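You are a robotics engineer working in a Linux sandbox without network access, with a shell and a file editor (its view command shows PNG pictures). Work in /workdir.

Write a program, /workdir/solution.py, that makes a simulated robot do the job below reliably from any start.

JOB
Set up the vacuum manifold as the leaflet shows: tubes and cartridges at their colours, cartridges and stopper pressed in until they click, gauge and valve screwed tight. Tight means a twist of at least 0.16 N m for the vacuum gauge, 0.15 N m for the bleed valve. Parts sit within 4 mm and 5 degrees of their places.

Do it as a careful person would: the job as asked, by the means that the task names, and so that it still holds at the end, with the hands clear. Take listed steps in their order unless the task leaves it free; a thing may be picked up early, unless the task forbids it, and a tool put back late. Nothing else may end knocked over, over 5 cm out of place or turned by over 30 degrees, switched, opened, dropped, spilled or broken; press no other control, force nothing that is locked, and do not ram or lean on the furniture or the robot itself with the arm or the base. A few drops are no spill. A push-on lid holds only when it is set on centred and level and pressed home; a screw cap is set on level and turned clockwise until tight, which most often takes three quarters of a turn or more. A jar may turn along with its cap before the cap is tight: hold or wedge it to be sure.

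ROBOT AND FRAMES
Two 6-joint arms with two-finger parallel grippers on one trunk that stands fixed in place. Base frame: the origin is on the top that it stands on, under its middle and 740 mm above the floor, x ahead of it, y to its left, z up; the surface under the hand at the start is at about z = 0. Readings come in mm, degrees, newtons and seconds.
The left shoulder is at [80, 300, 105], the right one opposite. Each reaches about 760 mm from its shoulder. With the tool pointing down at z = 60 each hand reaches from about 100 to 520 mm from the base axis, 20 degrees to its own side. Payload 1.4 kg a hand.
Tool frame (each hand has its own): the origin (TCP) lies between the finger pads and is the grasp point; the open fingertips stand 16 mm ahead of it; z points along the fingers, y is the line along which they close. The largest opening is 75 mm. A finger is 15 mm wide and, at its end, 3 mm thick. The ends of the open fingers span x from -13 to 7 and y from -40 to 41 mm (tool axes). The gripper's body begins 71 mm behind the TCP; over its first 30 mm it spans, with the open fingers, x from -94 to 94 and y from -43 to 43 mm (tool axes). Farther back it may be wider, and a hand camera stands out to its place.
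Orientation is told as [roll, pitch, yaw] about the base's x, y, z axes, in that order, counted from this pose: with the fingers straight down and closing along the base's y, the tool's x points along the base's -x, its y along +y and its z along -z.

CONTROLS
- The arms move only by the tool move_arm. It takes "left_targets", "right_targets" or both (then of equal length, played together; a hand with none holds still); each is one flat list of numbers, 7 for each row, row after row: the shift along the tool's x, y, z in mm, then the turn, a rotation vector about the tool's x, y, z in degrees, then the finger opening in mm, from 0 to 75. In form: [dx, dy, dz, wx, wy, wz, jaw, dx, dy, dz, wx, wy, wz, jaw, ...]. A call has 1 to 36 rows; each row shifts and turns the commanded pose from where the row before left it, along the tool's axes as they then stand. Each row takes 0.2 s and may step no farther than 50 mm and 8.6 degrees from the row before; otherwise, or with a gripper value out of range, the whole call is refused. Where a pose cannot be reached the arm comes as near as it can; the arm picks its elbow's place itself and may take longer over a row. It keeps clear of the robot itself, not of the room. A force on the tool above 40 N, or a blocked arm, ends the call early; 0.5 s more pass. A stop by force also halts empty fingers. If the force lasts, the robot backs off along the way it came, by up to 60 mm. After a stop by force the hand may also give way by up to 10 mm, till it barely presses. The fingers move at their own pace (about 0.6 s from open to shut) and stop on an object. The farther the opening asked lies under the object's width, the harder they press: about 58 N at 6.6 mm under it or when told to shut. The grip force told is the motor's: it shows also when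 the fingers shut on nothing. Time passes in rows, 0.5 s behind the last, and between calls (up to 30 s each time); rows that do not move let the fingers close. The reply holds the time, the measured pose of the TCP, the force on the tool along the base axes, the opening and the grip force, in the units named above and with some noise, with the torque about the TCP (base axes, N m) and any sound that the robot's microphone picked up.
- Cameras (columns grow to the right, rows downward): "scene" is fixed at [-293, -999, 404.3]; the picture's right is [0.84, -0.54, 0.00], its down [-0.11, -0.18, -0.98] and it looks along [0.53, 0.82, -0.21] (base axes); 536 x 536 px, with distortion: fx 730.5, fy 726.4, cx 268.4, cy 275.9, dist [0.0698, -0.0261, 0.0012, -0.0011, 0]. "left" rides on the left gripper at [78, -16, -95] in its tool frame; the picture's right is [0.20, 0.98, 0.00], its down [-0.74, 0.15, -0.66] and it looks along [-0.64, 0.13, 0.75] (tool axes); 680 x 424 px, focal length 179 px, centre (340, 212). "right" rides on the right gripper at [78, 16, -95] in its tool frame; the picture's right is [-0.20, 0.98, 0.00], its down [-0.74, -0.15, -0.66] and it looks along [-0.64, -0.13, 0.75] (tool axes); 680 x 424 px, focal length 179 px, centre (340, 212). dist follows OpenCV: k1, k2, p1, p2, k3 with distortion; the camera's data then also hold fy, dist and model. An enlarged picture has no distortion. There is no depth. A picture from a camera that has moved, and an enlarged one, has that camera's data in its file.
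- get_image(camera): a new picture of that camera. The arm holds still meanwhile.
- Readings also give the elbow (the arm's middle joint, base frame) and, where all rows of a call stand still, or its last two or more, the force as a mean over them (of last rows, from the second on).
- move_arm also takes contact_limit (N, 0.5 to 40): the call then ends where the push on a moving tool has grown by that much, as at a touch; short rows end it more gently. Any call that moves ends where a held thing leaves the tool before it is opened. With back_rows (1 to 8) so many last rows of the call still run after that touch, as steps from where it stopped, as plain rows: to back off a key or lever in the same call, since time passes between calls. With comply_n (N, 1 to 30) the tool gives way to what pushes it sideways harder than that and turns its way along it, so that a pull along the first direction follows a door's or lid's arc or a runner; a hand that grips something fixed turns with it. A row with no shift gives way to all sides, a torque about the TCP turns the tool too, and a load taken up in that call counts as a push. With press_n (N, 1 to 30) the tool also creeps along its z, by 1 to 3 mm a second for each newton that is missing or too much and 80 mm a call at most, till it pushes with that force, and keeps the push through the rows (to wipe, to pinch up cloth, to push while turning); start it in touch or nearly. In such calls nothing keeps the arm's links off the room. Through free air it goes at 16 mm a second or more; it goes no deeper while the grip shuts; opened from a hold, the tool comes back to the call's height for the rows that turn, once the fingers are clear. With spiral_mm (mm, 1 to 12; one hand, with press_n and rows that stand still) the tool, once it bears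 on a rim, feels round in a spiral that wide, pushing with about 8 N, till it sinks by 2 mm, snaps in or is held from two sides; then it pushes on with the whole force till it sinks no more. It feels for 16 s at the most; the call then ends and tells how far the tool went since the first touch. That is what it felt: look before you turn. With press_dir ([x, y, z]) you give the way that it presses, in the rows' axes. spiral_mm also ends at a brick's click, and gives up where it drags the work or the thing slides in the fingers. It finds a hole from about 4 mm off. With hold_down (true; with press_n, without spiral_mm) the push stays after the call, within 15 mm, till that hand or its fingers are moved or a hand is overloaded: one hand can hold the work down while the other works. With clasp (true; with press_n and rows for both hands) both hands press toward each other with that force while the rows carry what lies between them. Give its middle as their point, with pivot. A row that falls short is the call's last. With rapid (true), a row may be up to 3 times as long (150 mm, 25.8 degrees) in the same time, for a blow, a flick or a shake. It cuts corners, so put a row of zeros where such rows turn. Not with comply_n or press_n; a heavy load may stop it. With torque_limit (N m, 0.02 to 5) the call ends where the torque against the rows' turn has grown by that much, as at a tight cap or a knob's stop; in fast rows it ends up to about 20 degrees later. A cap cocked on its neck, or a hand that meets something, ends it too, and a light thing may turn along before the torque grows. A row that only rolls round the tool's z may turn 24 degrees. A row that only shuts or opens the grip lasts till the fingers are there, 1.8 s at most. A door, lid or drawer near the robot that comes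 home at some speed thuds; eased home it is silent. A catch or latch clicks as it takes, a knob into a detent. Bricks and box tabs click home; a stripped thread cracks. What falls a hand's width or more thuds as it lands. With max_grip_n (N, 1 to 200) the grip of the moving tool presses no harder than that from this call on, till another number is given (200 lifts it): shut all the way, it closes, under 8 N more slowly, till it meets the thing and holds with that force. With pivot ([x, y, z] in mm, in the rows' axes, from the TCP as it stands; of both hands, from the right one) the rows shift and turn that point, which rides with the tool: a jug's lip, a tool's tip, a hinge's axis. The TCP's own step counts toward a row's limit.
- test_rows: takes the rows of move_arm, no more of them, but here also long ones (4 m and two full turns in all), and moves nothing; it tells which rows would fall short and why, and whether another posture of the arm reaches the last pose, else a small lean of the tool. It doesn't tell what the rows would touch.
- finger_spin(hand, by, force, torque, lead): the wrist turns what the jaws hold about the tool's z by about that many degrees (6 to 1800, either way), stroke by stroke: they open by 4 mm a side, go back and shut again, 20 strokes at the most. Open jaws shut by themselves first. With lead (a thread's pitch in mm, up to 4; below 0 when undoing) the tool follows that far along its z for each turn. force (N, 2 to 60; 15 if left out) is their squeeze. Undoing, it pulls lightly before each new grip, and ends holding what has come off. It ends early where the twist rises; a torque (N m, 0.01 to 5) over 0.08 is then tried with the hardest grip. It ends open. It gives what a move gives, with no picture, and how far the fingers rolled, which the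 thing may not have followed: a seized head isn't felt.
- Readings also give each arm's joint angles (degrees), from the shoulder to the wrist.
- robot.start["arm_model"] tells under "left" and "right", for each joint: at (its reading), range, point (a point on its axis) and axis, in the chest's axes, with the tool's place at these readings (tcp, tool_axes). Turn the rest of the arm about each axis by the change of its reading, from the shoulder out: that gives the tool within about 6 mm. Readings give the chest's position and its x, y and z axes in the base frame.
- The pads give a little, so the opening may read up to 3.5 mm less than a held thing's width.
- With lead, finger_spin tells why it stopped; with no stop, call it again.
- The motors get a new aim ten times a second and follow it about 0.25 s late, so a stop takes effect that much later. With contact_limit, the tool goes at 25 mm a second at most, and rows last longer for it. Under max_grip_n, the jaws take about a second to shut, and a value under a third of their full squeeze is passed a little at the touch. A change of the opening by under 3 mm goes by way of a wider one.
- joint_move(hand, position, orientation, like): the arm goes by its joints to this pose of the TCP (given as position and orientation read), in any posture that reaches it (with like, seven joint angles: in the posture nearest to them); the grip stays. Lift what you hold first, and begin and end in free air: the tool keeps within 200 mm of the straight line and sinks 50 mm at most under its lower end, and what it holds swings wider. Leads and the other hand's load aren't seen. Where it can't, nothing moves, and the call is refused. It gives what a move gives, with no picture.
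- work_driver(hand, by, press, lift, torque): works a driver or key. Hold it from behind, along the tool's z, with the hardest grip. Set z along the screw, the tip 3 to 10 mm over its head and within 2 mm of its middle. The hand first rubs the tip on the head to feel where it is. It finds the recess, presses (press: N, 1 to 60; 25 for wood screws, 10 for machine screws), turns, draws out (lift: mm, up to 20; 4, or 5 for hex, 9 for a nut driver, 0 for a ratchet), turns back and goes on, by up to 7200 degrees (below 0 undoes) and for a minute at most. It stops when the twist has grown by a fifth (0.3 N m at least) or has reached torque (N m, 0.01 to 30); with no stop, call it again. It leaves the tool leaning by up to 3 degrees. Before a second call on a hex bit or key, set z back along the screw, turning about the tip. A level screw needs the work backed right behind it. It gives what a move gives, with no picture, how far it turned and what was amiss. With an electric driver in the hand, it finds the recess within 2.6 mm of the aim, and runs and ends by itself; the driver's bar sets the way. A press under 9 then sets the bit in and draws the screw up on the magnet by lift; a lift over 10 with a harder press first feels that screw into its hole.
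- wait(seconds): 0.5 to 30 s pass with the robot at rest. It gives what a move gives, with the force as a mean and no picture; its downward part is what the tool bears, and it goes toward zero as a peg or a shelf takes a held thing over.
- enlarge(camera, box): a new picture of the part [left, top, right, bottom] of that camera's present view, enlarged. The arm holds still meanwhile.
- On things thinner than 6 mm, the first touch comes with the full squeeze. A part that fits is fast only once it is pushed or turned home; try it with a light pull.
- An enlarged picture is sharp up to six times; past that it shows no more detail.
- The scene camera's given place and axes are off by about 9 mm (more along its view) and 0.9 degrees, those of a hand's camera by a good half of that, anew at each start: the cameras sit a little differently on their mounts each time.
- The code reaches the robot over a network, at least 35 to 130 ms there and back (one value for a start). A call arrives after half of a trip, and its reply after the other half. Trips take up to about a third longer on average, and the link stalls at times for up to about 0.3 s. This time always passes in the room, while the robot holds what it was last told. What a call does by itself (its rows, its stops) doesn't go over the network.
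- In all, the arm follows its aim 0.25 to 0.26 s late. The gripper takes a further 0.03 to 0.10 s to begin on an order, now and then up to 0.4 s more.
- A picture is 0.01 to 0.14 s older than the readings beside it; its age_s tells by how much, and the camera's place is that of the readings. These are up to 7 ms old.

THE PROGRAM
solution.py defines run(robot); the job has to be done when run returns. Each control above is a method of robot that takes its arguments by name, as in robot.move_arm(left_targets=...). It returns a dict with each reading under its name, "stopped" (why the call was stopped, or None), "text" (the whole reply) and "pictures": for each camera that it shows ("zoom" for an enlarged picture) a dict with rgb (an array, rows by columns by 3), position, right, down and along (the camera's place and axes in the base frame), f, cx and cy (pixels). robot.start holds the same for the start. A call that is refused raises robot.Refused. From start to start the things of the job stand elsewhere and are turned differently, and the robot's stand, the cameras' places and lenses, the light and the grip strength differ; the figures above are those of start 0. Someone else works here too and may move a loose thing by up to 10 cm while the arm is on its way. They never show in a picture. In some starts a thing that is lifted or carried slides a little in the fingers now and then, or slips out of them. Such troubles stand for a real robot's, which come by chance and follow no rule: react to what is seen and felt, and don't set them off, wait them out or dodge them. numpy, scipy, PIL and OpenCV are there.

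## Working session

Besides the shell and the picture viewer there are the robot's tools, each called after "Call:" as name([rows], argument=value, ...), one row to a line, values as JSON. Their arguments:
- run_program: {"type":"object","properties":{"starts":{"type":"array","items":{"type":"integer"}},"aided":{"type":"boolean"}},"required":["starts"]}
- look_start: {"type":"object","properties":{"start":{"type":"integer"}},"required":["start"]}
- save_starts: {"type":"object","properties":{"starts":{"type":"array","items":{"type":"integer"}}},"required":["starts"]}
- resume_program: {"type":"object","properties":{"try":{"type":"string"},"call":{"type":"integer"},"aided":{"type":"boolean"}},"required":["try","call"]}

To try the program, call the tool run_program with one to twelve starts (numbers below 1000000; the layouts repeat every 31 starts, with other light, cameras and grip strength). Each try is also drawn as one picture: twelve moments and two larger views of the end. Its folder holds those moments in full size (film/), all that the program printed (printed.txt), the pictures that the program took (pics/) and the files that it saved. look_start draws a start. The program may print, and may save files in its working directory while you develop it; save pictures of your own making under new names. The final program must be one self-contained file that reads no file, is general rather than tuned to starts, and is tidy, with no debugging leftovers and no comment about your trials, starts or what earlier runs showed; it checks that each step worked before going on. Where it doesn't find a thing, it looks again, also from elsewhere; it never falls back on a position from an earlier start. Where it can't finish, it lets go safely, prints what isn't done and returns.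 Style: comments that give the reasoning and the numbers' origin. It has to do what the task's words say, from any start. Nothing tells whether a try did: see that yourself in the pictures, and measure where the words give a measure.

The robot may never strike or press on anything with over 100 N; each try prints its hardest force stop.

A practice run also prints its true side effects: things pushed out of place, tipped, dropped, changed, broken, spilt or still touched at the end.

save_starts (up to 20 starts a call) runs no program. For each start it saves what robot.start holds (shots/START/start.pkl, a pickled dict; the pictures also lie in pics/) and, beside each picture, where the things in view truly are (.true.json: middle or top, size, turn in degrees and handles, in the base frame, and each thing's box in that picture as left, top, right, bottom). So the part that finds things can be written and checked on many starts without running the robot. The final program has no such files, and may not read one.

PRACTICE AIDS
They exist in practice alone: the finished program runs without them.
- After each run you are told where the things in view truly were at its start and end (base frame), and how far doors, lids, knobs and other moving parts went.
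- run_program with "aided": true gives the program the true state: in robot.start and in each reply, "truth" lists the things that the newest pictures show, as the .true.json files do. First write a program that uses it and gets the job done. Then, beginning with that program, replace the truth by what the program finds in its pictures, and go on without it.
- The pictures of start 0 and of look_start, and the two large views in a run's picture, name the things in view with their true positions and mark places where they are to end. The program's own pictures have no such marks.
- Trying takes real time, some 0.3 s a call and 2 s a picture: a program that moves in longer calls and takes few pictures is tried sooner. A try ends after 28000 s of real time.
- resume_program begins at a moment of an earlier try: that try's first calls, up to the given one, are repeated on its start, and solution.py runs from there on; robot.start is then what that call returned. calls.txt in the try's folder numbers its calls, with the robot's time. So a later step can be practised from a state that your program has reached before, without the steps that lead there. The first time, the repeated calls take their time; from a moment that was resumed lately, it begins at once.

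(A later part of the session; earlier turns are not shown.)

```bash
cd /workdir && cat src/j_job.py
```

```text
# ---------------------------------------------------------------------------------------------
# The job

STEPS = (("rack",), ("tube",), ("lid",), ("gauge", "valve"), ("stopcock", "stopper"), ("cartridge",))
PATIENCE = 14  # how often one thing may be taken up
# Squeeze (N) for the thin-walled parts; all else takes the full one.
SQUEEZE = {"tube": 20, "cartridge": 30}
# The pads slip at a twist of about squeeze times radius: with these, at 0.45 N m, so no thread is overloaded.
SCREW_SQUEEZE = {"valve": 37, "gauge": 24}
TIGHT = 0.27  # N m: the 0.16 that the job asks for, and 0.11 for the joints' friction in the reading
# Where a tip is tried, in mm from where its hole shows: there twice, then around it.
AIMS = [(0, 0), (0, 0), (1.4, 0), (-1.4, 0), (0, 1.4), (0, -1.4)]


class Job:
    def __init__(self, robot):
        self.room, self.calibration = Room(), Calibration()
        self.arms = [Arm(robot, name, self.room, self.calibration) for name in ("left", "right")]
        self.arms[0].other, self.arms[1].other = self.arms[1], self.arms[0]
        self.finder = Finder(self.arms, self.room, self.calibration)
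        self.goes = collections.Counter()

    def prepare(self):
        """Draws the arms in, measures the cameras on their mounts and finds everything."""
        for arm in self.arms:
            arm.jaw = 75.0
            arm.travel(PARK)
            for change in (0, 25, -25):
                if change:
                    arm.travel(PARK + (0, 0, 0, -12, change, change))
                if arm.find_fingers():
                    break
        self.finder.find_all()
        self.choose_asides()

    def choose_asides(self):
        """Each arm waits swung outward, as far as the walls leave it room."""
        for arm in self.arms:
            options = PARK + np.outer((-65, -50, -35, -20, 0), (1, 0, 0, 0, 0, 0))
            gaps = arm.clearance(forward(arm.side, options), 75)
            arm.aside = options[np.minimum(gaps, ROOMY + 10).argmax()]

    # Where things belong

    def goals(self, thing):
        tank, rack, lid = map(self.room.one, ("tank", "rack", "lid"))
        x = PORTS[COLOURS.index(thing.colour)] if thing.colour else None
        if thing.kind in ("rack", "lid"):  # the tank stands across the robot's view, its -y to the front
            z = TANK_FLOOR if thing.kind == "rack" else TANK_TOP - LID_LIP
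            return [Place(tank.pose @ slide(0, 0, z), tank, TANK_TOP - z, final=True)]
        if thing.kind == "tube":
            # Where the fingers cannot go down into the tank, the tube slides the last bit through the rack.
            return [Place(rack.pose @ slide(x, PORT_Y, RACK_FLOOR + up), rack, TANK_TOP - TANK_FLOOR - RACK_FLOOR - 8 - up,
                          ANY_SPIN, up / 6, True) for up in (1.5, 8, 16, 26)]
        if thing.kind in THREADS:
            holes = [((*THREADS[thing.kind], LID_TOP - 10), 10.0)]
        elif thing.kind == "cartridge":
            holes = [((x, PORT_Y, LID_TOP - 19 + SOCKET), 8.0)]
        else:
            holes = [((x, PORT_Y, LID_TOP - 19), 19.0) for x in (PORTS[5:] if thing.kind == "stopper" else PORTS[:5])]
        return [Place(lid.pose @ slide(*tip), lid, depth, ANY_SPIN, final=True) for tip, depth in holes
                if all(t is thing or norm(t.pose[:3, 3] - put(lid.pose, tip)) > 10 for t in self.room.of_kind(thing.kind))]

    def socket(self, thing):
        """The goal on the lid in which a part already stands, if any."""
        if thing.seat is not None and thing.seat.kind == "lid":
            return next((p for p in self.goals(thing) if norm(thing.pose[:3, 3] - p.pose[:3, 3]) < 8), None)
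        return None

    def stopovers(self, thing):
        holes = [] if thing.kind in LANDMARKS else self.finder.holes(thing.kind)
        return stopovers(thing, self.room, holes, self.arms[0].random)

    def plan(self, thing):
        socket = self.socket(thing)
        return plan(self.arms, thing, [socket] if socket else self.goals(thing), lambda: self.stopovers(thing))

    def askew(self, stopcock):
        """By how much a standing stopcock has to be turned for its lever to face the labels."""
        return wrap(heading(stopcock.seat.pose[:3, 0]) - heading(stopcock.pose[:3, 0]))

    # Taking and leaving

    def pick(self, arm, thing, grip, tool):
        """Takes hold of a thing."""
        if abs(arm.other.posture - arm.other.aside).max() > 5:
            arm.other.travel(arm.other.aside)
        thing.tried.append((arm.side, grip))
        arm.jaw = grip.opening
        arm.travel(tool @ slide(0, 0, -STANDOFF))
        before, fresh, thing.fresh = thing.middle, thing.fresh, False
        if not self.finder.check(arm, thing) and not fresh:
            raise Lost(thing, "does not show at its place")
        if norm(thing.middle - before) > 9:
            raise Trouble(f"the {thing.name} has moved")
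        tools = resting(thing, thing.pose).poses() @ inv(grip.pose)
        tool = tools[distance(tools, tool)[1].argmin()]
        flipped = thing.kind == "stopcock" and (tool @ grip.pose)[:3, 1] @ thing.pose[:3, 1] < 0
        pose = tool @ grip.pose @ turn(Z, 180 * flipped)
        tool = slide(0, 0, max(0, 1.0 - arm.lowest(tool, grip.opening))) @ tool
        arm.creep([tool @ slide(0, 0, -back) for back in (30, 20, 12, 6)])
        miss = arm.step(tool)
        if miss[2] > 2 and arm.lowest(tool, grip.opening) < 6:  # the table is a little higher than it seemed
            tool, pose = slide(0, 0, miss[2] + 0.5) @ np.array([tool, pose])
            miss = arm.step(tool)
        if norm(miss) > 3.5:
            raise Trouble(f"something holds the {arm.name} hand back")
        arm.jaws(0, max_grip_n=SQUEEZE.get(thing.kind, 200))
        say("   closed", arm.width, "of", grip.width, "grip", arm.squeeze)  #dbg
        if not grip.width - 4.5 < arm.width < grip.width + 2:
            arm.jaws(grip.opening)
            raise Lost(thing, "was missed by the fingers")
        arm.held, arm.choice, arm.closed = thing, grip, arm.width
        arm.grip = inv(tool) @ pose
        arm.grips = [arm.grip]

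    def lift(self, arm):
        thing = arm.held
        depth, thing.seat, thing.depth, thing.landmark = thing.depth, None, 0.0, None
        arm.line(slide(0, 0, depth + LIFT) @ arm.tool, 10.0)
        self.finder.check_grip(arm)

    def bring(self, arm, place):
        """Takes the held thing to above a place. Returns the pose that it is to have there."""
        thing = arm.held
        costs = rate(arm, thing, place, [arm.choice.at(arm.grip)])[0]
        if not np.isfinite(costs.min()):
            costs = rate(arm, thing, place, [arm.choice])[0]
        if thing.kind == "stopcock" and place.final:  # spares some turning afterwards
            costs += 1.5 * (place.spins != 0) + abs(wrap(place.spins)) / 60
        pose, seat = place.poses()[costs.argmin()], place.seat
        arm.travel(slide(0, 0, place.depth + LIFT) @ pose @ inv(arm.grip))
        self.finder.check_grip(arm)
        if seat is not None and seat.kind != "tank":
            relative = inv(seat.pose) @ pose
            if not self.finder.check_large(arm, seat, 4):
                say("   seat unseen")  #dbg
            pose = seat.pose @ relative
        return pose

    def leave(self, arm, thing, place, pose):
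        """Lets go, draws the fingers back and makes sure that the thing stands or lies as it should."""
        arm.held = None
        arm.jaws(arm.choice.opening)
        arm.line(arm.tool @ slide(0, 0, -STANDOFF))
        thing.seat, thing.depth, thing.tried = place.seat, place.depth, []
        if thing.kind in LANDMARKS:
            thing.pose = levelled(thing.pose, pose[2, 3])
        elif thing.kind == "tube" and place.final:
            thing.pose = self.goals(thing)[0].pose @ slide(0, 0, -1.5)
        elif place.seat is not None:
            thing.pose = pose
        thing.done = place.final and thing.kind != "stopcock"
        if place.seat is not None and place.seat.kind == "tank":
            return self.check_seating(arm, thing, pose)
        if not self.finder.check(arm, thing):
            raise Lost(thing, "does not show where it was left")
        say("   left", thing.name, thing.pose[:3, 3] - pose[:3, 3])  #dbg

    def check_seating(self, arm, thing, pose):
        """The rack or the lid is in if no corner is more than 3.5 mm too high: on the rim it would be 6 or more."""
        fit = self.finder.check_large(arm, thing)
        if not fit:
            raise Lost(thing, "does not show where it was left")
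        offsets = put(inv(pose) @ fit.pose, corners((-100, -45, 0), (100, 45, 0)))
        say("   seating", offsets.mean(0), offsets[::2, 2])  #dbg
        thing.done = offsets[:, 2].max() < 3.5 and norm(offsets.mean(0)[:2]) < 5

    # Putting in

    def lay(self, arm, pose):
        """Sets the held thing down on the table."""
        arm.creep([slide(0, 0, height) @ pose @ inv(arm.grip) for height in (10, 6)])
        for height in (3, 0.3):
            if arm.step(slide(0, 0, height) @ pose @ inv(arm.grip))[2] > 2:
                break

    def sink(self, arm, pose, top, bottom):
        """Lowers the held thing from one height above its pose to another. Returns whether nothing stopped it."""
        heights = [top - 4, top - 9] + list(np.arange(top - 16, bottom, -16))
        for height in [h for h in heights if h > bottom + 1] + [bottom]:
            lag = arm.step(slide(0, 0, height) @ pose @ inv(arm.grip))[2]
            if lag > 4.5 and not self.wiggle(arm, pose, height + lag - 4.5):
                return False
        return True

    def wiggle(self, arm, pose, height):
        """Circles and twists a thing that has caught on a rim, bearing lightly on it. Returns whether it went in."""
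        phase = np.linspace(0, 4 * np.pi, 21)
        radius = 2.5 * np.sin(phase / 4)
        twist = np.sin(1.5 * phase) * (1 if arm.held.kind in LANDMARKS else 7)
        poses = slide(np.c_[radius * np.cos(phase), radius * np.sin(phase), 0 * phase + height]) @ pose @ turn(Z, twist)
        arm.send(arm.as_read(poses @ inv(arm.grip)) @ arm.bias)
        say("   wiggled", arm.held.pose[:3, 3] - pose[:3, 3] - height * Z)  #dbg
        return arm.held.pose[2, 3] - pose[2, 3] - height < 2.2

    def press_home(self, arm, pose):
        """Pushes ever harder, and no further than to the click. Returns whether it clicked."""
        for height, force in ((3, 0), (0, 0), (-1, 2.5), (-1, 5), (-1, 7.5), (-1, 10)):
            if arm.clicked or norm(arm.push(slide(0, 0, height) @ pose @ inv(arm.grip), force)[:2]) > 4.5:
                break
        if arm.clicked:
            arm.step(pose @ inv(arm.grip))
        return arm.clicked

    def insert(self, arm, place, pose):
        """Puts the held part into a hole. Returns its pose there.

        A picture tells well where the tip is across the sight line, and poorly where along it. So the tip
        comes down along that line: then it meets the hole whatever its distance from the camera.
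        """
        thing, kind = arm.held, arm.held.kind
        mouth = place.seat.pose[2, 3] + RACK_TOP - pose[2, 3] if place.seat.kind == "rack" else place.depth
        sight = (arm.tool @ arm.eye)[:3, 3] - thing.pose[:3, 3]
        slope = unit(sight * (1, 1, 0)) * min(norm(sight[:2]) / max(sight[2], 1), 0.6) * (kind != "tube") + Z
        clicks = place.final and kind in ("stopper", "cartridge")
        bottom = 3 if clicks else 1.5 if place.final and kind in THREADS else 0  # a thread begins 3 mm up
        arm.clicked = False

        def tool_at(height, aim):
            return slide(mouth * Z + height * slope) @ aim @ inv(arm.grip)

        for k, offset in enumerate(AIMS):
            if k or mouth < place.depth:
                arm.line(slide(0, 0, mouth + 17) @ pose @ inv(arm.grip), 10.0)
            arm.creep([tool_at(height, pose) for height in (12, 7.5)])
            seen = self.finder.take_aim(arm, place.seat, pose)
            aim = slide(*offset, 0) @ seen
            arm.creep([tool_at(height, aim) for height in (4.5, 2)])
            arm.step(tool_at(-1, aim))
            if (kind == "cartridge" and clicks or self.sink(arm, aim, mouth, bottom)) and (
                    not clicks or self.press_home(arm, aim)):
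                return seen
            say("   BLOCKED")  #dbg
        arm.line(slide(0, 0, place.depth + LIFT) @ pose @ inv(arm.grip), 10.0)
        raise Trouble(f"the {thing.name} does not go into its hole")

    def ease_in(self, arm, place, pose):
        """Brings the rack or the lid into the tank's mouth, which leaves it only a millimetre or two.

        Its near corner dips in first, well inside; then it is drawn against both walls and levelled.
        """
        signs = np.sign(put(inv(pose), arm_base(arm.side))[:2])
        corner = np.r_[signs * (100, 41), 0]

        def tool_at(inward, depth, lean):
            tilt = turn(X, -signs[1] * 5 * lean, corner) @ turn(Y, signs[0] * 2 * lean, corner)
            return pose @ slide(*(-signs * inward), place.depth - depth) @ tilt @ inv(arm.grip)

        for inward in (5, 8, 3):
            arm.creep([tool_at(inward, depth, 1) for depth in (-10, -6, -2)])
            for args in ((inward, 3.5, 1), (-5, 3.5, 1), (-5, 4, 0.5), (-4, 4.5, 0)):
                arm.step(tool_at(*args))
            if arm.held.kind == "lid":
                if arm.step(tool_at(0, place.depth + 2, 0))[2] < 4:
                    return
            elif arm.step(tool_at(-2, 11, 0))[2] < 4.5 and self.sink(arm, pose, place.depth - 11, 0):
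                return
            say("   BLOCKED")  #dbg
            arm.line(tool_at(0, -LIFT, 0), 10.0)
            self.finder.check_grip(arm)
        raise Trouble(f"the {arm.held.name} does not go into the tank")

    # Turning

    def screw(self, arm, pose):
        """Turns the held gauge or valve clockwise, stroke by stroke, until it is tight.

        Within the arms' reach the fingers can hardly ever point straight down at the lid, so the wrist's
        own roll is of no use: the whole hand swings round the thread.
        """
        thing, bias = arm.held, arm.bias
        _, last, first = arcs(arm, thing, pose, [arm.choice.at(arm.grip)])[0]
        first, last, turned = max(first, 0), min(last, 0), 0
        say("   arc", first, last)  #dbg
        if first - last < 25:
            raise Trouble(f"there is no room to turn the {thing.name}")
        arm.swing(pose, first, 1.5)
        while turned < 2200:  # twice the thread's three turns
            arm.held, arm.jaw, arm.bias = thing, 0.0, bias
            # The fingers take hold 2 mm up, and so bear on the thread with some 3 N; more if it does not take.
            height = 0 if turned < 1300 else -3
            stopped = arm.swing(pose, last, height, torque_limit=0.24, max_grip_n=SCREW_SQUEEZE[thing.kind])["stopped"]
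            turned += max(first - arm.spin(pose), 30)
            say("   stroke", round(turned), "Tz", arm.torque[2], "F", arm.force, thing.pose[:3, 3] - pose[:3, 3], arm.width, arm.squeeze)  #dbg
            tight = False
            if stopped and arm.spin(pose) > last + 8:  # a stop takes the load off: the twist is built up again
                arm.swing(pose, max(last, arm.spin(pose) - 15), height, still=3)
                tight = arm.torque[2] > TIGHT
                say("   confirm Tz", arm.torque[2])  #dbg
            arm.held, arm.jaw = None, min(75.0, arm.choice.opening + 5)
            arm.swing(pose, 0 if tight else first, 2)
            if tight:
                return
            if turned < 250:  # not yet held by its thread, it must not be pushed askew
                arm.creep([slide(0, 0, 2) @ pose @ turn(Z, first) @ inv(arm.grip)] * 2)
        thing.pose, thing.seat, thing.depth = pose, self.room.one("lid"), 10.0
        raise Lost(thing, "does not get tight")

    def face_front(self, thing, place):
        """Turns a stopcock in its port, as far toward the front as one stroke goes."""
        wanted = self.askew(thing)
        options = [(cost + abs(wanted - np.clip(wanted, least, most)) / 12 + 2 * ((arm.side, grip) in thing.tried),
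                    arm, grip, least, most) for arm in self.arms
                   for grip, (cost, least, most) in zip(TWIST_GRIPS, arcs(arm, thing, thing.pose, TWIST_GRIPS))]
        cost, arm, grip, least, most = min(options, key=lambda option: option[0])
        say("twist", round(wanted), arm.name, grip.slant, grip.width, least, most, round(cost, 1))  #dbg
        if not np.isfinite(cost):
            raise Trouble("no grip turns the stopcock")
        self.pick(arm, thing, grip, thing.pose @ inv(grip.pose))
        pose = levelled(thing.pose, thing.pose[2, 3])
        angle = np.clip(self.askew(thing), least - 3, most + 3)
        arm.swing(pose, angle, 0)
        if abs(angle - arm.spin(pose)) > 0.8:
            arm.swing(pose, 2 * angle - arm.spin(pose), 0)
        self.leave(arm, thing, place, pose @ turn(Z, arm.spin(pose)))

    # The whole

    def deliver(self, arm, place):
        """Takes the held thing to a place and leaves it there."""
        thing, pose = arm.held, self.bring(arm, place)
        if place.seat is None:
            self.lay(arm, pose)
        elif place.seat.kind == "tank":
            self.ease_in(arm, place, pose)
        else:
            pose = self.insert(arm, place, pose)
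        if place.final and thing.kind in THREADS:
            self.screw(arm, pose)
        self.leave(arm, thing, place, pose)

    def advance(self, thing):
        """Takes a thing one step nearer to being done."""
        socket = self.socket(thing)
        if socket and thing.kind == "stopcock":
            thing.done = abs(self.askew(thing)) < 2.5
            say("   askew", round(self.askew(thing), 1))  #dbg
            return thing.done or self.face_front(thing, socket)
        arm, grip, tool, place = self.plan(thing)
        self.pick(arm, thing, grip, tool)
        if socket and place.final:  # it only has to be made fast
            pose = frame(thing.pose[:3, :3], socket.pose[:3, 3])
            if thing.kind in THREADS:
                self.screw(arm, pose)
            else:
                arm.clicked = False
                if not self.press_home(arm, pose):
                    arm.step(pose @ inv(arm.grip))
            return self.leave(arm, thing, place, pose)
        self.lift(arm)
        self.deliver(arm, place)

    def put_down(self, arm):
        """Leaves the held thing at the handiest free place."""
        thing, grip = arm.held, arm.choice.at(arm.grip)
        if thing.seat is not None:  # it has not been lifted
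            return self.leave(arm, thing, Place(thing.pose, thing.seat, thing.depth), thing.pose)
        if arm.clearance(arm.tool[None], arm.width, arm.load)[0] < 8:
            arm.line(slide(0, 0, 25) @ arm.tool, 10.0)
        places = sorted(self.stopovers(thing), key=lambda place: rate(arm, thing, place, [grip], False).min())
        for place in places[:40]:
            if np.isfinite(rate(arm, thing, place, [grip]).min()):
                tried = thing.tried
                self.deliver(arm, place)
                thing.tried = tried
                return
        raise Trouble(f"there is no place to put the {thing.name} down")

    def recover(self, trouble):
        """Frees the hands and finds again what was lost."""
        for _ in range(4):
            say("TROUBLE", trouble)  #dbg
            print(DEV["calls"], trouble)  #dbg
            try:
                for arm in self.arms:
                    if arm.held is not None:
                        self.put_down(arm)
                    else:
                        arm.retreat()
                if isinstance(trouble, Lost):
                    self.finder.refind(trouble.thing, trouble.dropped)
                return
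            except Trouble as further:
                trouble = further if isinstance(further, Lost) or not isinstance(trouble, Lost) else trouble
        raise trouble

    def complete(self, kinds):
        """Does one step of the leaflet: first what is begun, then what stands upright, last what gave trouble."""
        while True:
            things = [t for t in self.room.things if t.kind in kinds and not t.done]
            if not things:
                break
            thing = min(things, key=lambda t: (not self.socket(t), len(t.tried), t.seat is None))
            self.goes[thing.name] += 1 / (5 if thing.kind == "stopcock" else 1)
            if self.goes[thing.name] > PATIENCE:
                raise Trouble(f"the {thing.name} does not get into its place")
            try:
                self.advance(thing)
            except Trouble as trouble:
                if DEV["skip"](self, thing, trouble): continue  #dbg
                self.recover(trouble)
            DEV["mark"](self, thing)  #dbg
        if any(kind in kinds for kind, _ in self.finder.missing()):
            raise Trouble("a part was not found")

    def review(self):
        """Looks at each part on the lid once more. What is not as it should be counts as not done."""
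        lid = self.room.one("lid")
        arm = self.finder.nearest_arm(lid.middle)
        self.finder.look_at(arm, put(lid.pose, corners((-100, -30, LID_TOP), (100, 30, 110))), 260, along=unit(X - Z))
        for thing in [t for t in self.room.things if t.seat is lid]:
            if not self.finder.check(arm, thing):
                self.recover(Lost(thing, "does not show at its place"))
            say("REVIEW", thing.name, put(inv(lid.pose), thing.pose[:3, 3]), angle_between(thing.pose[:3, 2], Z).round(1), round(self.askew(thing), 1) if thing.kind == "stopcock" and thing.seat else "")  #dbg

    def undone(self):
        """Names of all that is not done."""
        return ([t.name for t in self.room.things if not t.done and any(t.kind in kinds for kinds in STEPS)]
                + [" ".join(filter(None, key[::-1])) + " (not found)" for key in self.finder.missing()]
                + [kind + " (not found)" for kind in LANDMARKS if self.room.one(kind) is None])

    def assemble(self):
        if not all(map(self.room.one, ("tank", "rack", "lid"))):
            raise Trouble("the manifold was not found")
        for _ in range(3):
            for kinds in STEPS:
                self.complete(kinds)
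            self.review()
            if all(t.done for kinds in STEPS for t in self.room.things if t.kind in kinds):
                return

    def withdraw(self):
        """Leaves both hands empty and away from the work."""
        for arm in self.arms:
            try:
                if arm.held is not None:
                    self.put_down(arm)
                arm.retreat()
                arm.travel(arm.aside)
            except Trouble as trouble:
                print("while withdrawing:", trouble)


def run(robot):
    job = Job(robot)
    try:
        job.prepare()
        job.assemble()
    except (Trouble, robot.Refused) as trouble:
        print("stopped:", trouble)
    job.withdraw()
    print("not done: " + ", ".join(job.undone()) if job.undone() else "the manifold is set up")
```

```bash
cd /workdir && cat src/e_room.py src/y_dev.py src/z_dev.py dev/off.py dev/fits.py dev/say.py
```

```text
# ---------------------------------------------------------------------------------------------
# What is in the way, and paths around it

FAR = 40.0  # clearances beyond this are not told apart
CELL = 6.0  # of the map of the table
GRID = np.stack(np.meshgrid(np.arange(-120, 850, CELL), np.arange(-900, 1250, CELL), indexing="ij"), -1)
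LEVELS = vec(0, 10, 20, 32, 45, 60, 80, 100, 130, 165, 200, 240, 280, 330)

# The arm as balls (link, centre, radius); link 6 is the tool.
ARM_BALLS = ([(1, (0, 0, z), 36) for z in (110, 160, 210)] + [(2, (0, 0, 0), 44), (2, (40, 0, 50), 40)]
             + [(2, (x, 0, 60), 31) for x in (90, 130, 170, 210)] + [(3, (0, 0, 0), 38), (3, (70, 0, 40), 40)])
HAND_BALLS = ([((x, y, z), 15) for x in (-82, -56, -30, -5) for y in (-29, 0, 29) for z in (-69, -88)]
              + [((-44, 0, z), 33) for z in (-115, -142, -170)])


class Thing:
    def __init__(self, kind, model, pose, colour=None):
        self.kind, self.model, self.pose, self.colour = kind, model, pose, colour
        self.name = f"{colour} {kind}" if colour else kind
        self.landmark = None  # its number in the calibration, while it stands still
        self.seat = None  # the thing in which it stands, and how deep
        self.depth = 0.0
        self.done = False
        self.fresh = False  # it has just been seen from a good side
        self.tried = []  # (arm, grip) of the tries that went wrong

    @property
    def middle(self):
        return put(self.pose, (0, 0, getattr(self.model, "length", 0) / 2))

    def bulk(self):
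        return [(self.pose @ place, half, radius) for place, half, radius in self.model.bulk]


def shell(model):
    """Points all over a model, for its clearance while it is carried."""
    points = []
    for place, half, radius in model.bulk:
        if radius:
            a = np.arange(8) * np.pi / 4
            around = np.c_[np.cos(a), np.sin(a)] * radius
        else:
            xs, ys = (np.linspace(-h, h, 2 + int(h / 11)) for h in half[:2])
            around = [(x, y) for x in xs for y in ys if abs(x) == half[0] or abs(y) == half[1]]
        points.append(put(place, [(x, y, z) for x, y in around
                                  for z in np.linspace(-half[2], half[2], 2 + int(half[2] / 10))]))
    return np.vstack(points)


def hand_balls(side, opening):
    """The hand as points with radii, in the tool frame; the fingers are sampled finely."""
    zs, backs, thicks = np.array(FINGER[::-1], float).T
    balls = list(HAND_BALLS)
    for z, s in itertools.product((16, 10, 3, -5, -14, -22, -30, -38, -52), (1, -1)):
        back, thick = np.interp(z, zs, backs), np.interp(z, zs, thicks)
        for x in np.linspace(7, back, min(6, 2 + int((7 - back) / 9))):
            balls += [((x, s * (opening / 2 + y), z), 0) for y in ((0, thick) if x in (7, back) else (thick,))]
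    lens = vec(81, -16.5 * side, -106)
    balls += [(lens, 19)] + [(lens + t * (vec(-10, 0, -120) - lens), 10) for t in (0.3, 0.55, 0.8)]
    return np.array([b[0] for b in balls], float), np.array([b[1] for b in balls], float)


def arm_bulk(side, q, opening):
    """An arm as an obstacle."""
    frames = links(side, q)
    boxes = [(1, (-38, -38, -30), (38, 38, 300)), (2, (-40, -38, -40), (270, 38, 95)),
             (3, (-35, -36, -36), (112, 36, 80)), (6, *PALM), (6, (-77, -33, -200), (-11, 33, -100)),
             (6, (-10, -16.5 * side - 16, -126), (98, -16.5 * side + 16, -90))]
    for s, ((z1, _, _), (z0, back, thick)) in itertools.product((1, -1), zip(FINGER, FINGER[1:])):
        y0, y1 = sorted((s * opening / 2, s * (opening / 2 + thick)))
        boxes.append((6, (back, y0, z0), (7, y1, z1)))
    return [(frames[k] @ slide((vec(*lo) + hi) / 2), (vec(*hi) - lo) / 2, 0.0) for k, lo, hi in boxes]


# The arms' columns and the camera mast between them.
TRUNK = [(slide(66, y, 75), vec(48, 48, 75), 48.0) for y in (300, -300)] + [(slide(-10, 0, 300), vec(62, 62, 300), 62.0)]
FEET = [(slide(59, y, 0), vec(38, 101, 5), 0.0) for y in (300, -300)]  # the plates that the columns stand on


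def bulk_distance(points, radii, bulk):
    """Distance from each ball to the nearest of the rounded boxes, up to FAR."""
    out = np.full(len(points), FAR)
    columns = np.ascontiguousarray(points.T)
    lo, hi, pad = columns.min(1), columns.max(1), FAR / 2 + radii.max()
    for place, half, radius in bulk:
        middle, extent = place[:3, 3], abs(place[:3, :3]) @ half + pad
        if (middle + extent < lo).any() or (middle - extent > hi).any():
            continue
        near = np.flatnonzero(abs(columns[1] - middle[1]) < extent[1])
        near = near[(abs(columns[0, near] - middle[0]) < extent[0]) & (abs(columns[2, near] - middle[2]) < extent[2])]
        x, y, z = (abs((points[near] - middle) @ place[:3, :3]) - half + (radius, radius, 0)).T
        flat = np.hypot(np.maximum(x, 0), np.maximum(y, 0)) + np.minimum(np.maximum(x, y), 0) - radius
        gap = np.hypot(np.maximum(flat, 0), np.maximum(z, 0)) + np.minimum(np.maximum(flat, z), 0)
        out[near] = np.minimum(out[near], gap - radii[near])
    return out


def silhouette(shot, pieces, grow):
    """Mask of where convex pieces (corners in the base frame) appear in a picture."""
    mask = np.zeros(shot.rgb.shape[:2], "u1")
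    for piece in pieces:
        local = put(inv(shot.cam), piece)
        front, behind = local[local[:, 2] > 15], local[local[:, 2] <= 15]
        if len(front):
            t = (front[:, None, 2:] - 15) / (front[:, None, 2:] - behind[:, 2:])
            cut = (front[:, None] + t * (behind - front[:, None])).reshape(-1, 3)
            cv2.fillConvexPoly(mask, cv2.convexHull(np.rint(shot.pixels(np.vstack([front, cut]))).astype("i")), 1)
    return cv2.dilate(mask, np.ones((2 * grow + 1,) * 2, "u1")) > 0


class Room:
    """The known things, the walls, and a map of whatever else stands on the table."""

    def __init__(self):
        self.things = []
        self.floor = np.zeros(GRID.shape[:2], bool)  # where the bare table has been seen
        self.walls = self.clutter = None
        self.heights = np.zeros(GRID.shape[:2])

    def of_kind(self, kind, colour=None):
        return [t for t in self.things if t.kind == kind and colour in (None, t.colour)]

    def one(self, kind):
        return next(iter(self.of_kind(kind)), None)

    def chart(self, shots):
        """Carves the map: a place is free if the table is seen through it from anywhere.

        It is taken if it shows something unknown in every picture that has it in view.
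        """
        cells = GRID.reshape(-1, 2)
        votes = np.zeros((3, len(LEVELS), len(cells)), "u1")
        known = [put(t.pose, p) for t in self.things if t.kind != "tank" for p in t.model.pieces]
        for shot in shots:
            covered = shot.robot | silhouette(shot, known, int(2 + shot.f / 90))
            state = np.where(covered, 0, np.where(shot.mask("bare"), 1, 3 - shot.mask("table"))).astype("u1")
            back = inv(shot.cam).astype("f")
            flat = cells.astype("f") @ back[:3, :2].T + back[:3, 3]
            for k, z in enumerate(LEVELS):
                local = flat + z * back[:3, 2]
                uv = shot.pixels(local)
                seen = np.flatnonzero(shot.inside(uv) & (local[:, 2] > 20) & (local[:, 2] < 750)
                                      & (norm(local, axis=1) < 3.5 * (shot.cam[2, 3] - z)))
                votes[:, k, seen] += shot.sample(state, uv[seen]) == vec(1, 2, 3)[:, None]
            shot.cache.clear()
        free, uneven, foreign = votes.reshape((3, -1) + GRID.shape[:2])
        taken = uneven + foreign
        self.floor = ndimage.binary_opening((free[0] > 0) & (free[0] >= taken[0]), iterations=2)
        # The walls lie beyond the table; behind its front edge, where the robot stands, is open air.
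        home = [(-450, -440), (-450, 440), (430, -440), (430, 440)]
        self.walls = hull(np.vstack([cv2.convexHull(GRID[self.floor].astype("f"))[:, 0], home]))
        solid = (free == 0) & (taken > 0)
        solid[0] = (taken[0] > free[0]) & (GRID[..., 0] > 130)
        # Of a shiny cup only the mouth differs from the table: what is under such a place counts as taken.
        patches = ndimage.label(ndimage.binary_opening(((free + uneven == 0) & (foreign > 1))[6], np.ones((3, 3))))[0]
        mouths = (np.bincount(patches.ravel()) < 90)[patches]
        solid[:7] |= ndimage.binary_dilation(mouths, iterations=2) & ndimage.binary_dilation(solid[0], iterations=4)
        solid[4:] |= (free[4:] == 0) & solid[3]
        self.heights = np.r_[0, LEVELS[1:], 400][np.cumprod(solid, 0).sum(0)]
        self.heights = ndimage.grey_opening(self.heights, 2)
        self.fill_clutter()

    def fill_clutter(self):
        """Distance to the clutter from each voxel. Stubs under 25 mm next to known things are their shadows."""
        points = np.c_[GRID.reshape(-1, 2), np.full(GRID[..., 0].size, 6.0)]
        gap = bulk_distance(points, np.zeros(len(points)), [b for t in self.things for b in t.bulk()])
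        gap = gap.reshape(self.heights.shape)
        self.heights[(gap < 9) | ((gap < 20) & (self.heights < 25))] = 0
        empty = np.arange(CELL / 2, 400, CELL) > self.heights[..., None]
        self.clutter = np.minimum(np.stack([ndimage.distance_transform_edt(e) * CELL if not e.all() else e * 99.0
                                            for e in np.moveaxis(empty, 2, 0)], 2), 99).astype("f")
        for k in range(1, self.clutter.shape[2]):
            self.clutter[..., k] = np.minimum(self.clutter[..., k], self.clutter[..., k - 1] + 0.8 * CELL)

    def open_at(self, point):
        """Whether a point is over the table and not inside tall clutter."""
        cell = np.clip(np.rint((point[:2] - GRID[0, 0]) / CELL).astype(int), 0, vec(*GRID.shape[:2]).astype(int) - 1)
        return (self.walls[:, :2] @ point[:2] + self.walls[:, 2]).max() < 0 and self.heights[tuple(cell)] < 100

    def distance(self, points, radii, ignore=(), extra=(), table=True):
        """Clearance of each ball. The fingers may come close to the flat table, so it counts as 7 mm farther."""
        bulk = [b for t in self.things if t not in ignore for b in t.bulk()] + list(extra)
        out = np.minimum(bulk_distance(points, radii, bulk), points[:, 2] - radii + 7 if table else FAR)
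        if self.walls is not None:
            index = np.rint((points - (*GRID[0, 0], CELL / 2)) / CELL).astype(int)
            gap = self.clutter[tuple(np.clip(index, 0, np.array(self.clutter.shape) - 1).T)] - CELL / 2
            out = np.minimum(out, gap - radii)
            outer = np.flatnonzero((abs(points[:, 1]) > 350) | (points[:, 0] > 350))
            gap = -(points[outer, :2] @ self.walls[:, :2].T + self.walls[:, 2]).max(1)
            out[outer] = np.minimum(out[outer], gap - radii[outer])
        return out
import pickle, time, os, sys
np.set_printoptions(precision=1, suppress=True, linewidth=200)
DEV = {"n": 0, "calls": 0, "t0": time.process_time(), "shots": [], "verbose": False}


def say(*a):
    with open("say.txt", "a") as f:
        print(f"[{DEV['calls']}]", *a, file=f)


def _log(self, shot, picture):
    DEV["n"] += 1
    shot.number = DEV["n"]
    os.makedirs("log", exist_ok=True)
    meta = {k: v for k, v in picture.items() if k != "rgb"}
    pickle.dump(dict(meta=meta, side=shot.side, q=shot.q, cam=shot.cam, gains=shot.gains, screens=shot.screens, eye=self.eye, tool=self.tool,
                     width=self.width, other=self.other.q, png=cv2.imencode(".png", picture["rgb"])[1]), open(f"log/{shot.number:04d}.pkl", "wb"))


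def _note(self, reply, options):
    DEV["last"] = reply
    with open("moves.pkl", "ab") as f:
        pickle.dump(dict(call=DEV["calls"], side=self.side, command=self.command, read=self.read, q=self.q, force=self.force, torque=self.torque,
                         options=options, stopped=reply["stopped"], held=self.held and self.held.kind, width=self.width), f)
    if reply["stopped"] or DEV["verbose"] or "reach" in reply["text"] or "heard" in reply["text"]:
        keep = [l for l in reply["text"].split("\n") if not l.startswith(("left_", "right_", "chest", "time", "left joints", "right joints"))]
        e = log6(frame(np.eye(3), -self.command[:3, 3]) @ self.read @ inv(frame(self.command[:3, :3], np.zeros(3))))
        say(f"   [{reply['time']:.0f}s {self.name[0]} {' '.join(k[:5] + str(v) for k, v in options.items() if k != 'press_dir')}] F", self.force, "T", self.torque.round(2).tolist(), "e", e[:3], np.degrees(e[3:]), "w", self.width, " | ".join(keep)[:300])


def _show(self, name, model, shot, fit):
    im = np.ascontiguousarray(shot.rgb[..., ::-1])
    points, uv, normals = outline(model, shot, fit.pose)
    if len(points):
        e, g = snap(shot.layer(model.layer), uv, normals, 2)
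        for p, a, b in zip(uv, e, g):
            cv2.circle(im, tuple((p * 16).round().astype(int).tolist()), 14, (0, 255, 0) if abs(a) < 1 and b > model.faint else (0, 0, 255), -1, cv2.LINE_AA, 4)
    text = f"{shot.number} {name} g{fit.good:.2f} n{fit.count} p{getattr(fit, 'paint', 0):.2f}"
    cv2.putText(im, text, (4, 20), 0, .7, (0, 255, 255), 2)
    os.makedirs("fit", exist_ok=True)
    cv2.imwrite(f"fit/{shot.number:04d}_{''.join(c for c in name if c.isalnum())}.jpg", im)
    say("  fit", text, fit.pose[:3, 3])


Arm.log, Arm.note, Finder.show = _log, _note, _show


WALL = {}


class Counted:
    def __init__(self, robot):
        self.robot, self.start, self.Refused = robot, robot.start, robot.Refused

    def __getattr__(self, name):
        def call(**kw):
            DEV["calls"] += 1
            t = time.time()
            try:
                return getattr(self.robot, name)(**kw)
            finally:
                w = WALL.setdefault(name, [0, 0.0, 0])
                w[0] += 1; w[1] += time.time() - t; w[2] += len(kw.get("left_targets", kw.get("right_targets", []))) // 7
        return call


def dump(job, name, loud=True, light=False):
    robots = [a.robot for a in job.arms]
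    keep = job.finder.overview
    clutter = job.room.clutter
    if light: job.finder.overview, job.room.clutter = [], None
    for a in job.arms:
        a.robot = None
    for s in job.finder.overview:
        s.cache.clear()
    import copyreg, io
    class P(pickle.Pickler):
        def reducer_override(self, o):
            if type(o).__name__ in CLASSES and not isinstance(o, type):
                return (str, (type(o).__name__,), None) if False else (_blank, (type(o).__name__,), o.__dict__)
            return NotImplemented
        def persistent_id(self, o):
            return "blank" if o is _blank else MODELS.get(id(o))
    with open(f"{name}.pkl", "wb") as f:
        P(f).dump((job, DEV["calls"], DEV["n"]))
    for a, r in zip(job.arms, robots):
        a.robot = r
    job.finder.overview, job.room.clutter = keep, clutter
    say('CHECKPOINT', name)
    if loud: print(f"CHECKPOINT {name} call {DEV['calls']} cpu {time.process_time() - DEV['t0']:.0f}", {k: (v[0], round(v[1]), v[2]) for k, v in WALL.items()} if name == "end" else "")


def _blank(name):
    return object.__new__(globals()[name])


CLASSES = ("Job", "Arm", "Finder", "Room", "Thing", "Calibration", "Shot", "Fit", "Model", "Grip", "Place")
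MODELS = {**{id(m): f"L{k}" for k, m in LANDMARKS.items()}, **{id(m): f"P{k}" for k, (m, _) in PARTS.items()}}


def load(path):
    table = {"blank": _blank, **{f"L{k}": m for k, m in LANDMARKS.items()}, **{f"P{k}": m for k, (m, _) in PARTS.items()}}
    class U(pickle.Unpickler):
        def persistent_load(self, key):
            return table[key]
    out = U(open(path, "rb")).load()
    job = out[0]
    if job.room.clutter is None: job.room.fill_clutter()
    job.__dict__.setdefault("goes", collections.Counter())
    for a in job.arms:
        for k, v in dict(adrift=True, clicked=False, choice=None, closed=0, squeeze=0, grips=[]).items(): a.__dict__.setdefault(k, v)
    for t in job.room.things:
        t.__dict__.setdefault("fresh", False); t.__dict__.setdefault("tried", [])
    return out
import resource, traceback


def resume(robot, path):
    job, DEV["calls"], DEV["n"] = load(path)
    for a in job.arms:
        a.robot = robot
    return job


def _skip(job, thing, trouble):
    if "no grip takes" in str(trouble):
        print(DEV["calls"], "SKIP", trouble, thing.middle.round())
        dump(job, f"skip{DEV['calls']}", False)
        if thing.kind in ("rack", "lid"):
            raise Trouble("skip")
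        thing.done = True
        return True


def _mark(job, thing):
    if thing.done and not any(not t.done for k in STEPS if thing.kind in k for t in job.room.things if t.kind in k):
        dump(job, thing.kind if thing.kind in ("rack", "tube", "lid", "cartridge") else "screws" if thing.kind in THREADS else "cocks", False)
    elif not any(a.held for a in job.arms):
        dump(job, f"c{DEV['calls']}", False, light=True)


DEV.update(skip=_skip, mark=_mark)
exec(open("/workdir/dev/conf.py").read())


def run(robot):
    robot = Counted(robot)
    job = None
    try:
        if RESUME:
            job = resume(robot, RESUME)
        else:
            job = Job(robot)
            job.prepare()
            dump(job, "found")
        if not SURVEY:
            job.assemble()
    except (Trouble, robot.Refused) as trouble:
        print("stopped:", trouble)
    except Exception:
        traceback.print_exc(file=sys.stdout)
    dump(job, "end")
    if not SURVEY:
        job.withdraw()
        print("not done:", job.undone(), "rss", resource.getrusage(0).ru_maxrss // 1000)
import sys; sys.path.insert(0,'/workdir/dev')
import sol
from sol import *
from mont import mont
import pickle,glob
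def getshot(run,n,job=None):
    d=pickle.load(open(f'{run}/log/{n:04d}.pkl','rb'))
    p=dict(d['meta']); p['rgb']=cv2.imdecode(d['png'],1)
    s=Shot(p,d['gains']); s.side,s.q,s.cam,s.screens,s.number=d['side'],d['q'],d['cam'],list(d['screens']),n
    s.d=d
    if job is not None: s.cam=job.calibration.camera(s.side,s.q,s.read)
    return s
def hmap(job,path,extra=None):
    r=job.room
    im=cv2.applyColorMap(np.clip(r.heights*255/200,0,255).astype('u1'),cv2.COLORMAP_JET)
    im[(r.heights==0)&~r.floor]=(40,40,40); im[(r.heights==0)&r.floor]=(200,200,200)
    k=4
    im=cv2.resize(im,None,fx=k,fy=k,interpolation=cv2.INTER_NEAREST)
    def px(p): return (int((p[1]-GRID[0,0,1])/CELL*k),int((p[0]-GRID[0,0,0])/CELL*k))
    for t in r.things:
        for pc in t.model.pieces:
            pts=np.array([px(p) for p in put(t.pose,pc)],'i'); cv2.polylines(im,[cv2.convexHull(pts)],True,(0,120,0),1)
    for p in extra or []: cv2.circle(im,px(p),4,(255,0,255),-1)
    im=np.ascontiguousarray(im[::-1,::-1]); cv2.imwrite(path,im)
def moves(run):
    out=[]
    with open(f'/workdir/runs/{run}/moves.pkl','rb') as f:
        while True:
            try: out.append(pickle.load(f))
            except EOFError: return out
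import sys,cv2,glob,numpy as np
run=sys.argv[1]; fs=[]
for a in sys.argv[2:]:
    n,_,key=a.partition(':')
    fs+=[f for f in sorted(glob.glob(f'/workdir/runs/{run}/fit/{int(n):04d}_*')) if key in f.split('/')[-1]]
ims=[cv2.resize(cv2.imread(f),(680,424)) for f in fs]
if len(ims)%2: ims.append(ims[0]*0)
cv2.imwrite('/tmp/w/m.png',np.vstack([np.hstack(ims[i:i+2]) for i in range(0,len(ims),2)]))
import sys,re
out=[];last=False
for l in open(f'/workdir/runs/{sys.argv[1]}/say.txt'):
    l=l.rstrip(); n=int(re.match(r'\[(\d+)\]',l).group(1))
    if len(sys.argv)>2 and n<int(sys.argv[2]): continue
    if len(sys.argv)>3 and n>int(sys.argv[3]): break
    if ' step ' in l:
        s=re.sub(r'\s+',' ',l.split('step')[1]).replace('[ ','[').replace(' ]',']')
        if last: out[-1]+=s
        else: out.append(f'[{n}] steps'+s)
        last=True
    else: out.append(re.sub(r' +',' ',l)[:260]); last=False
print('\n'.join(out))
```

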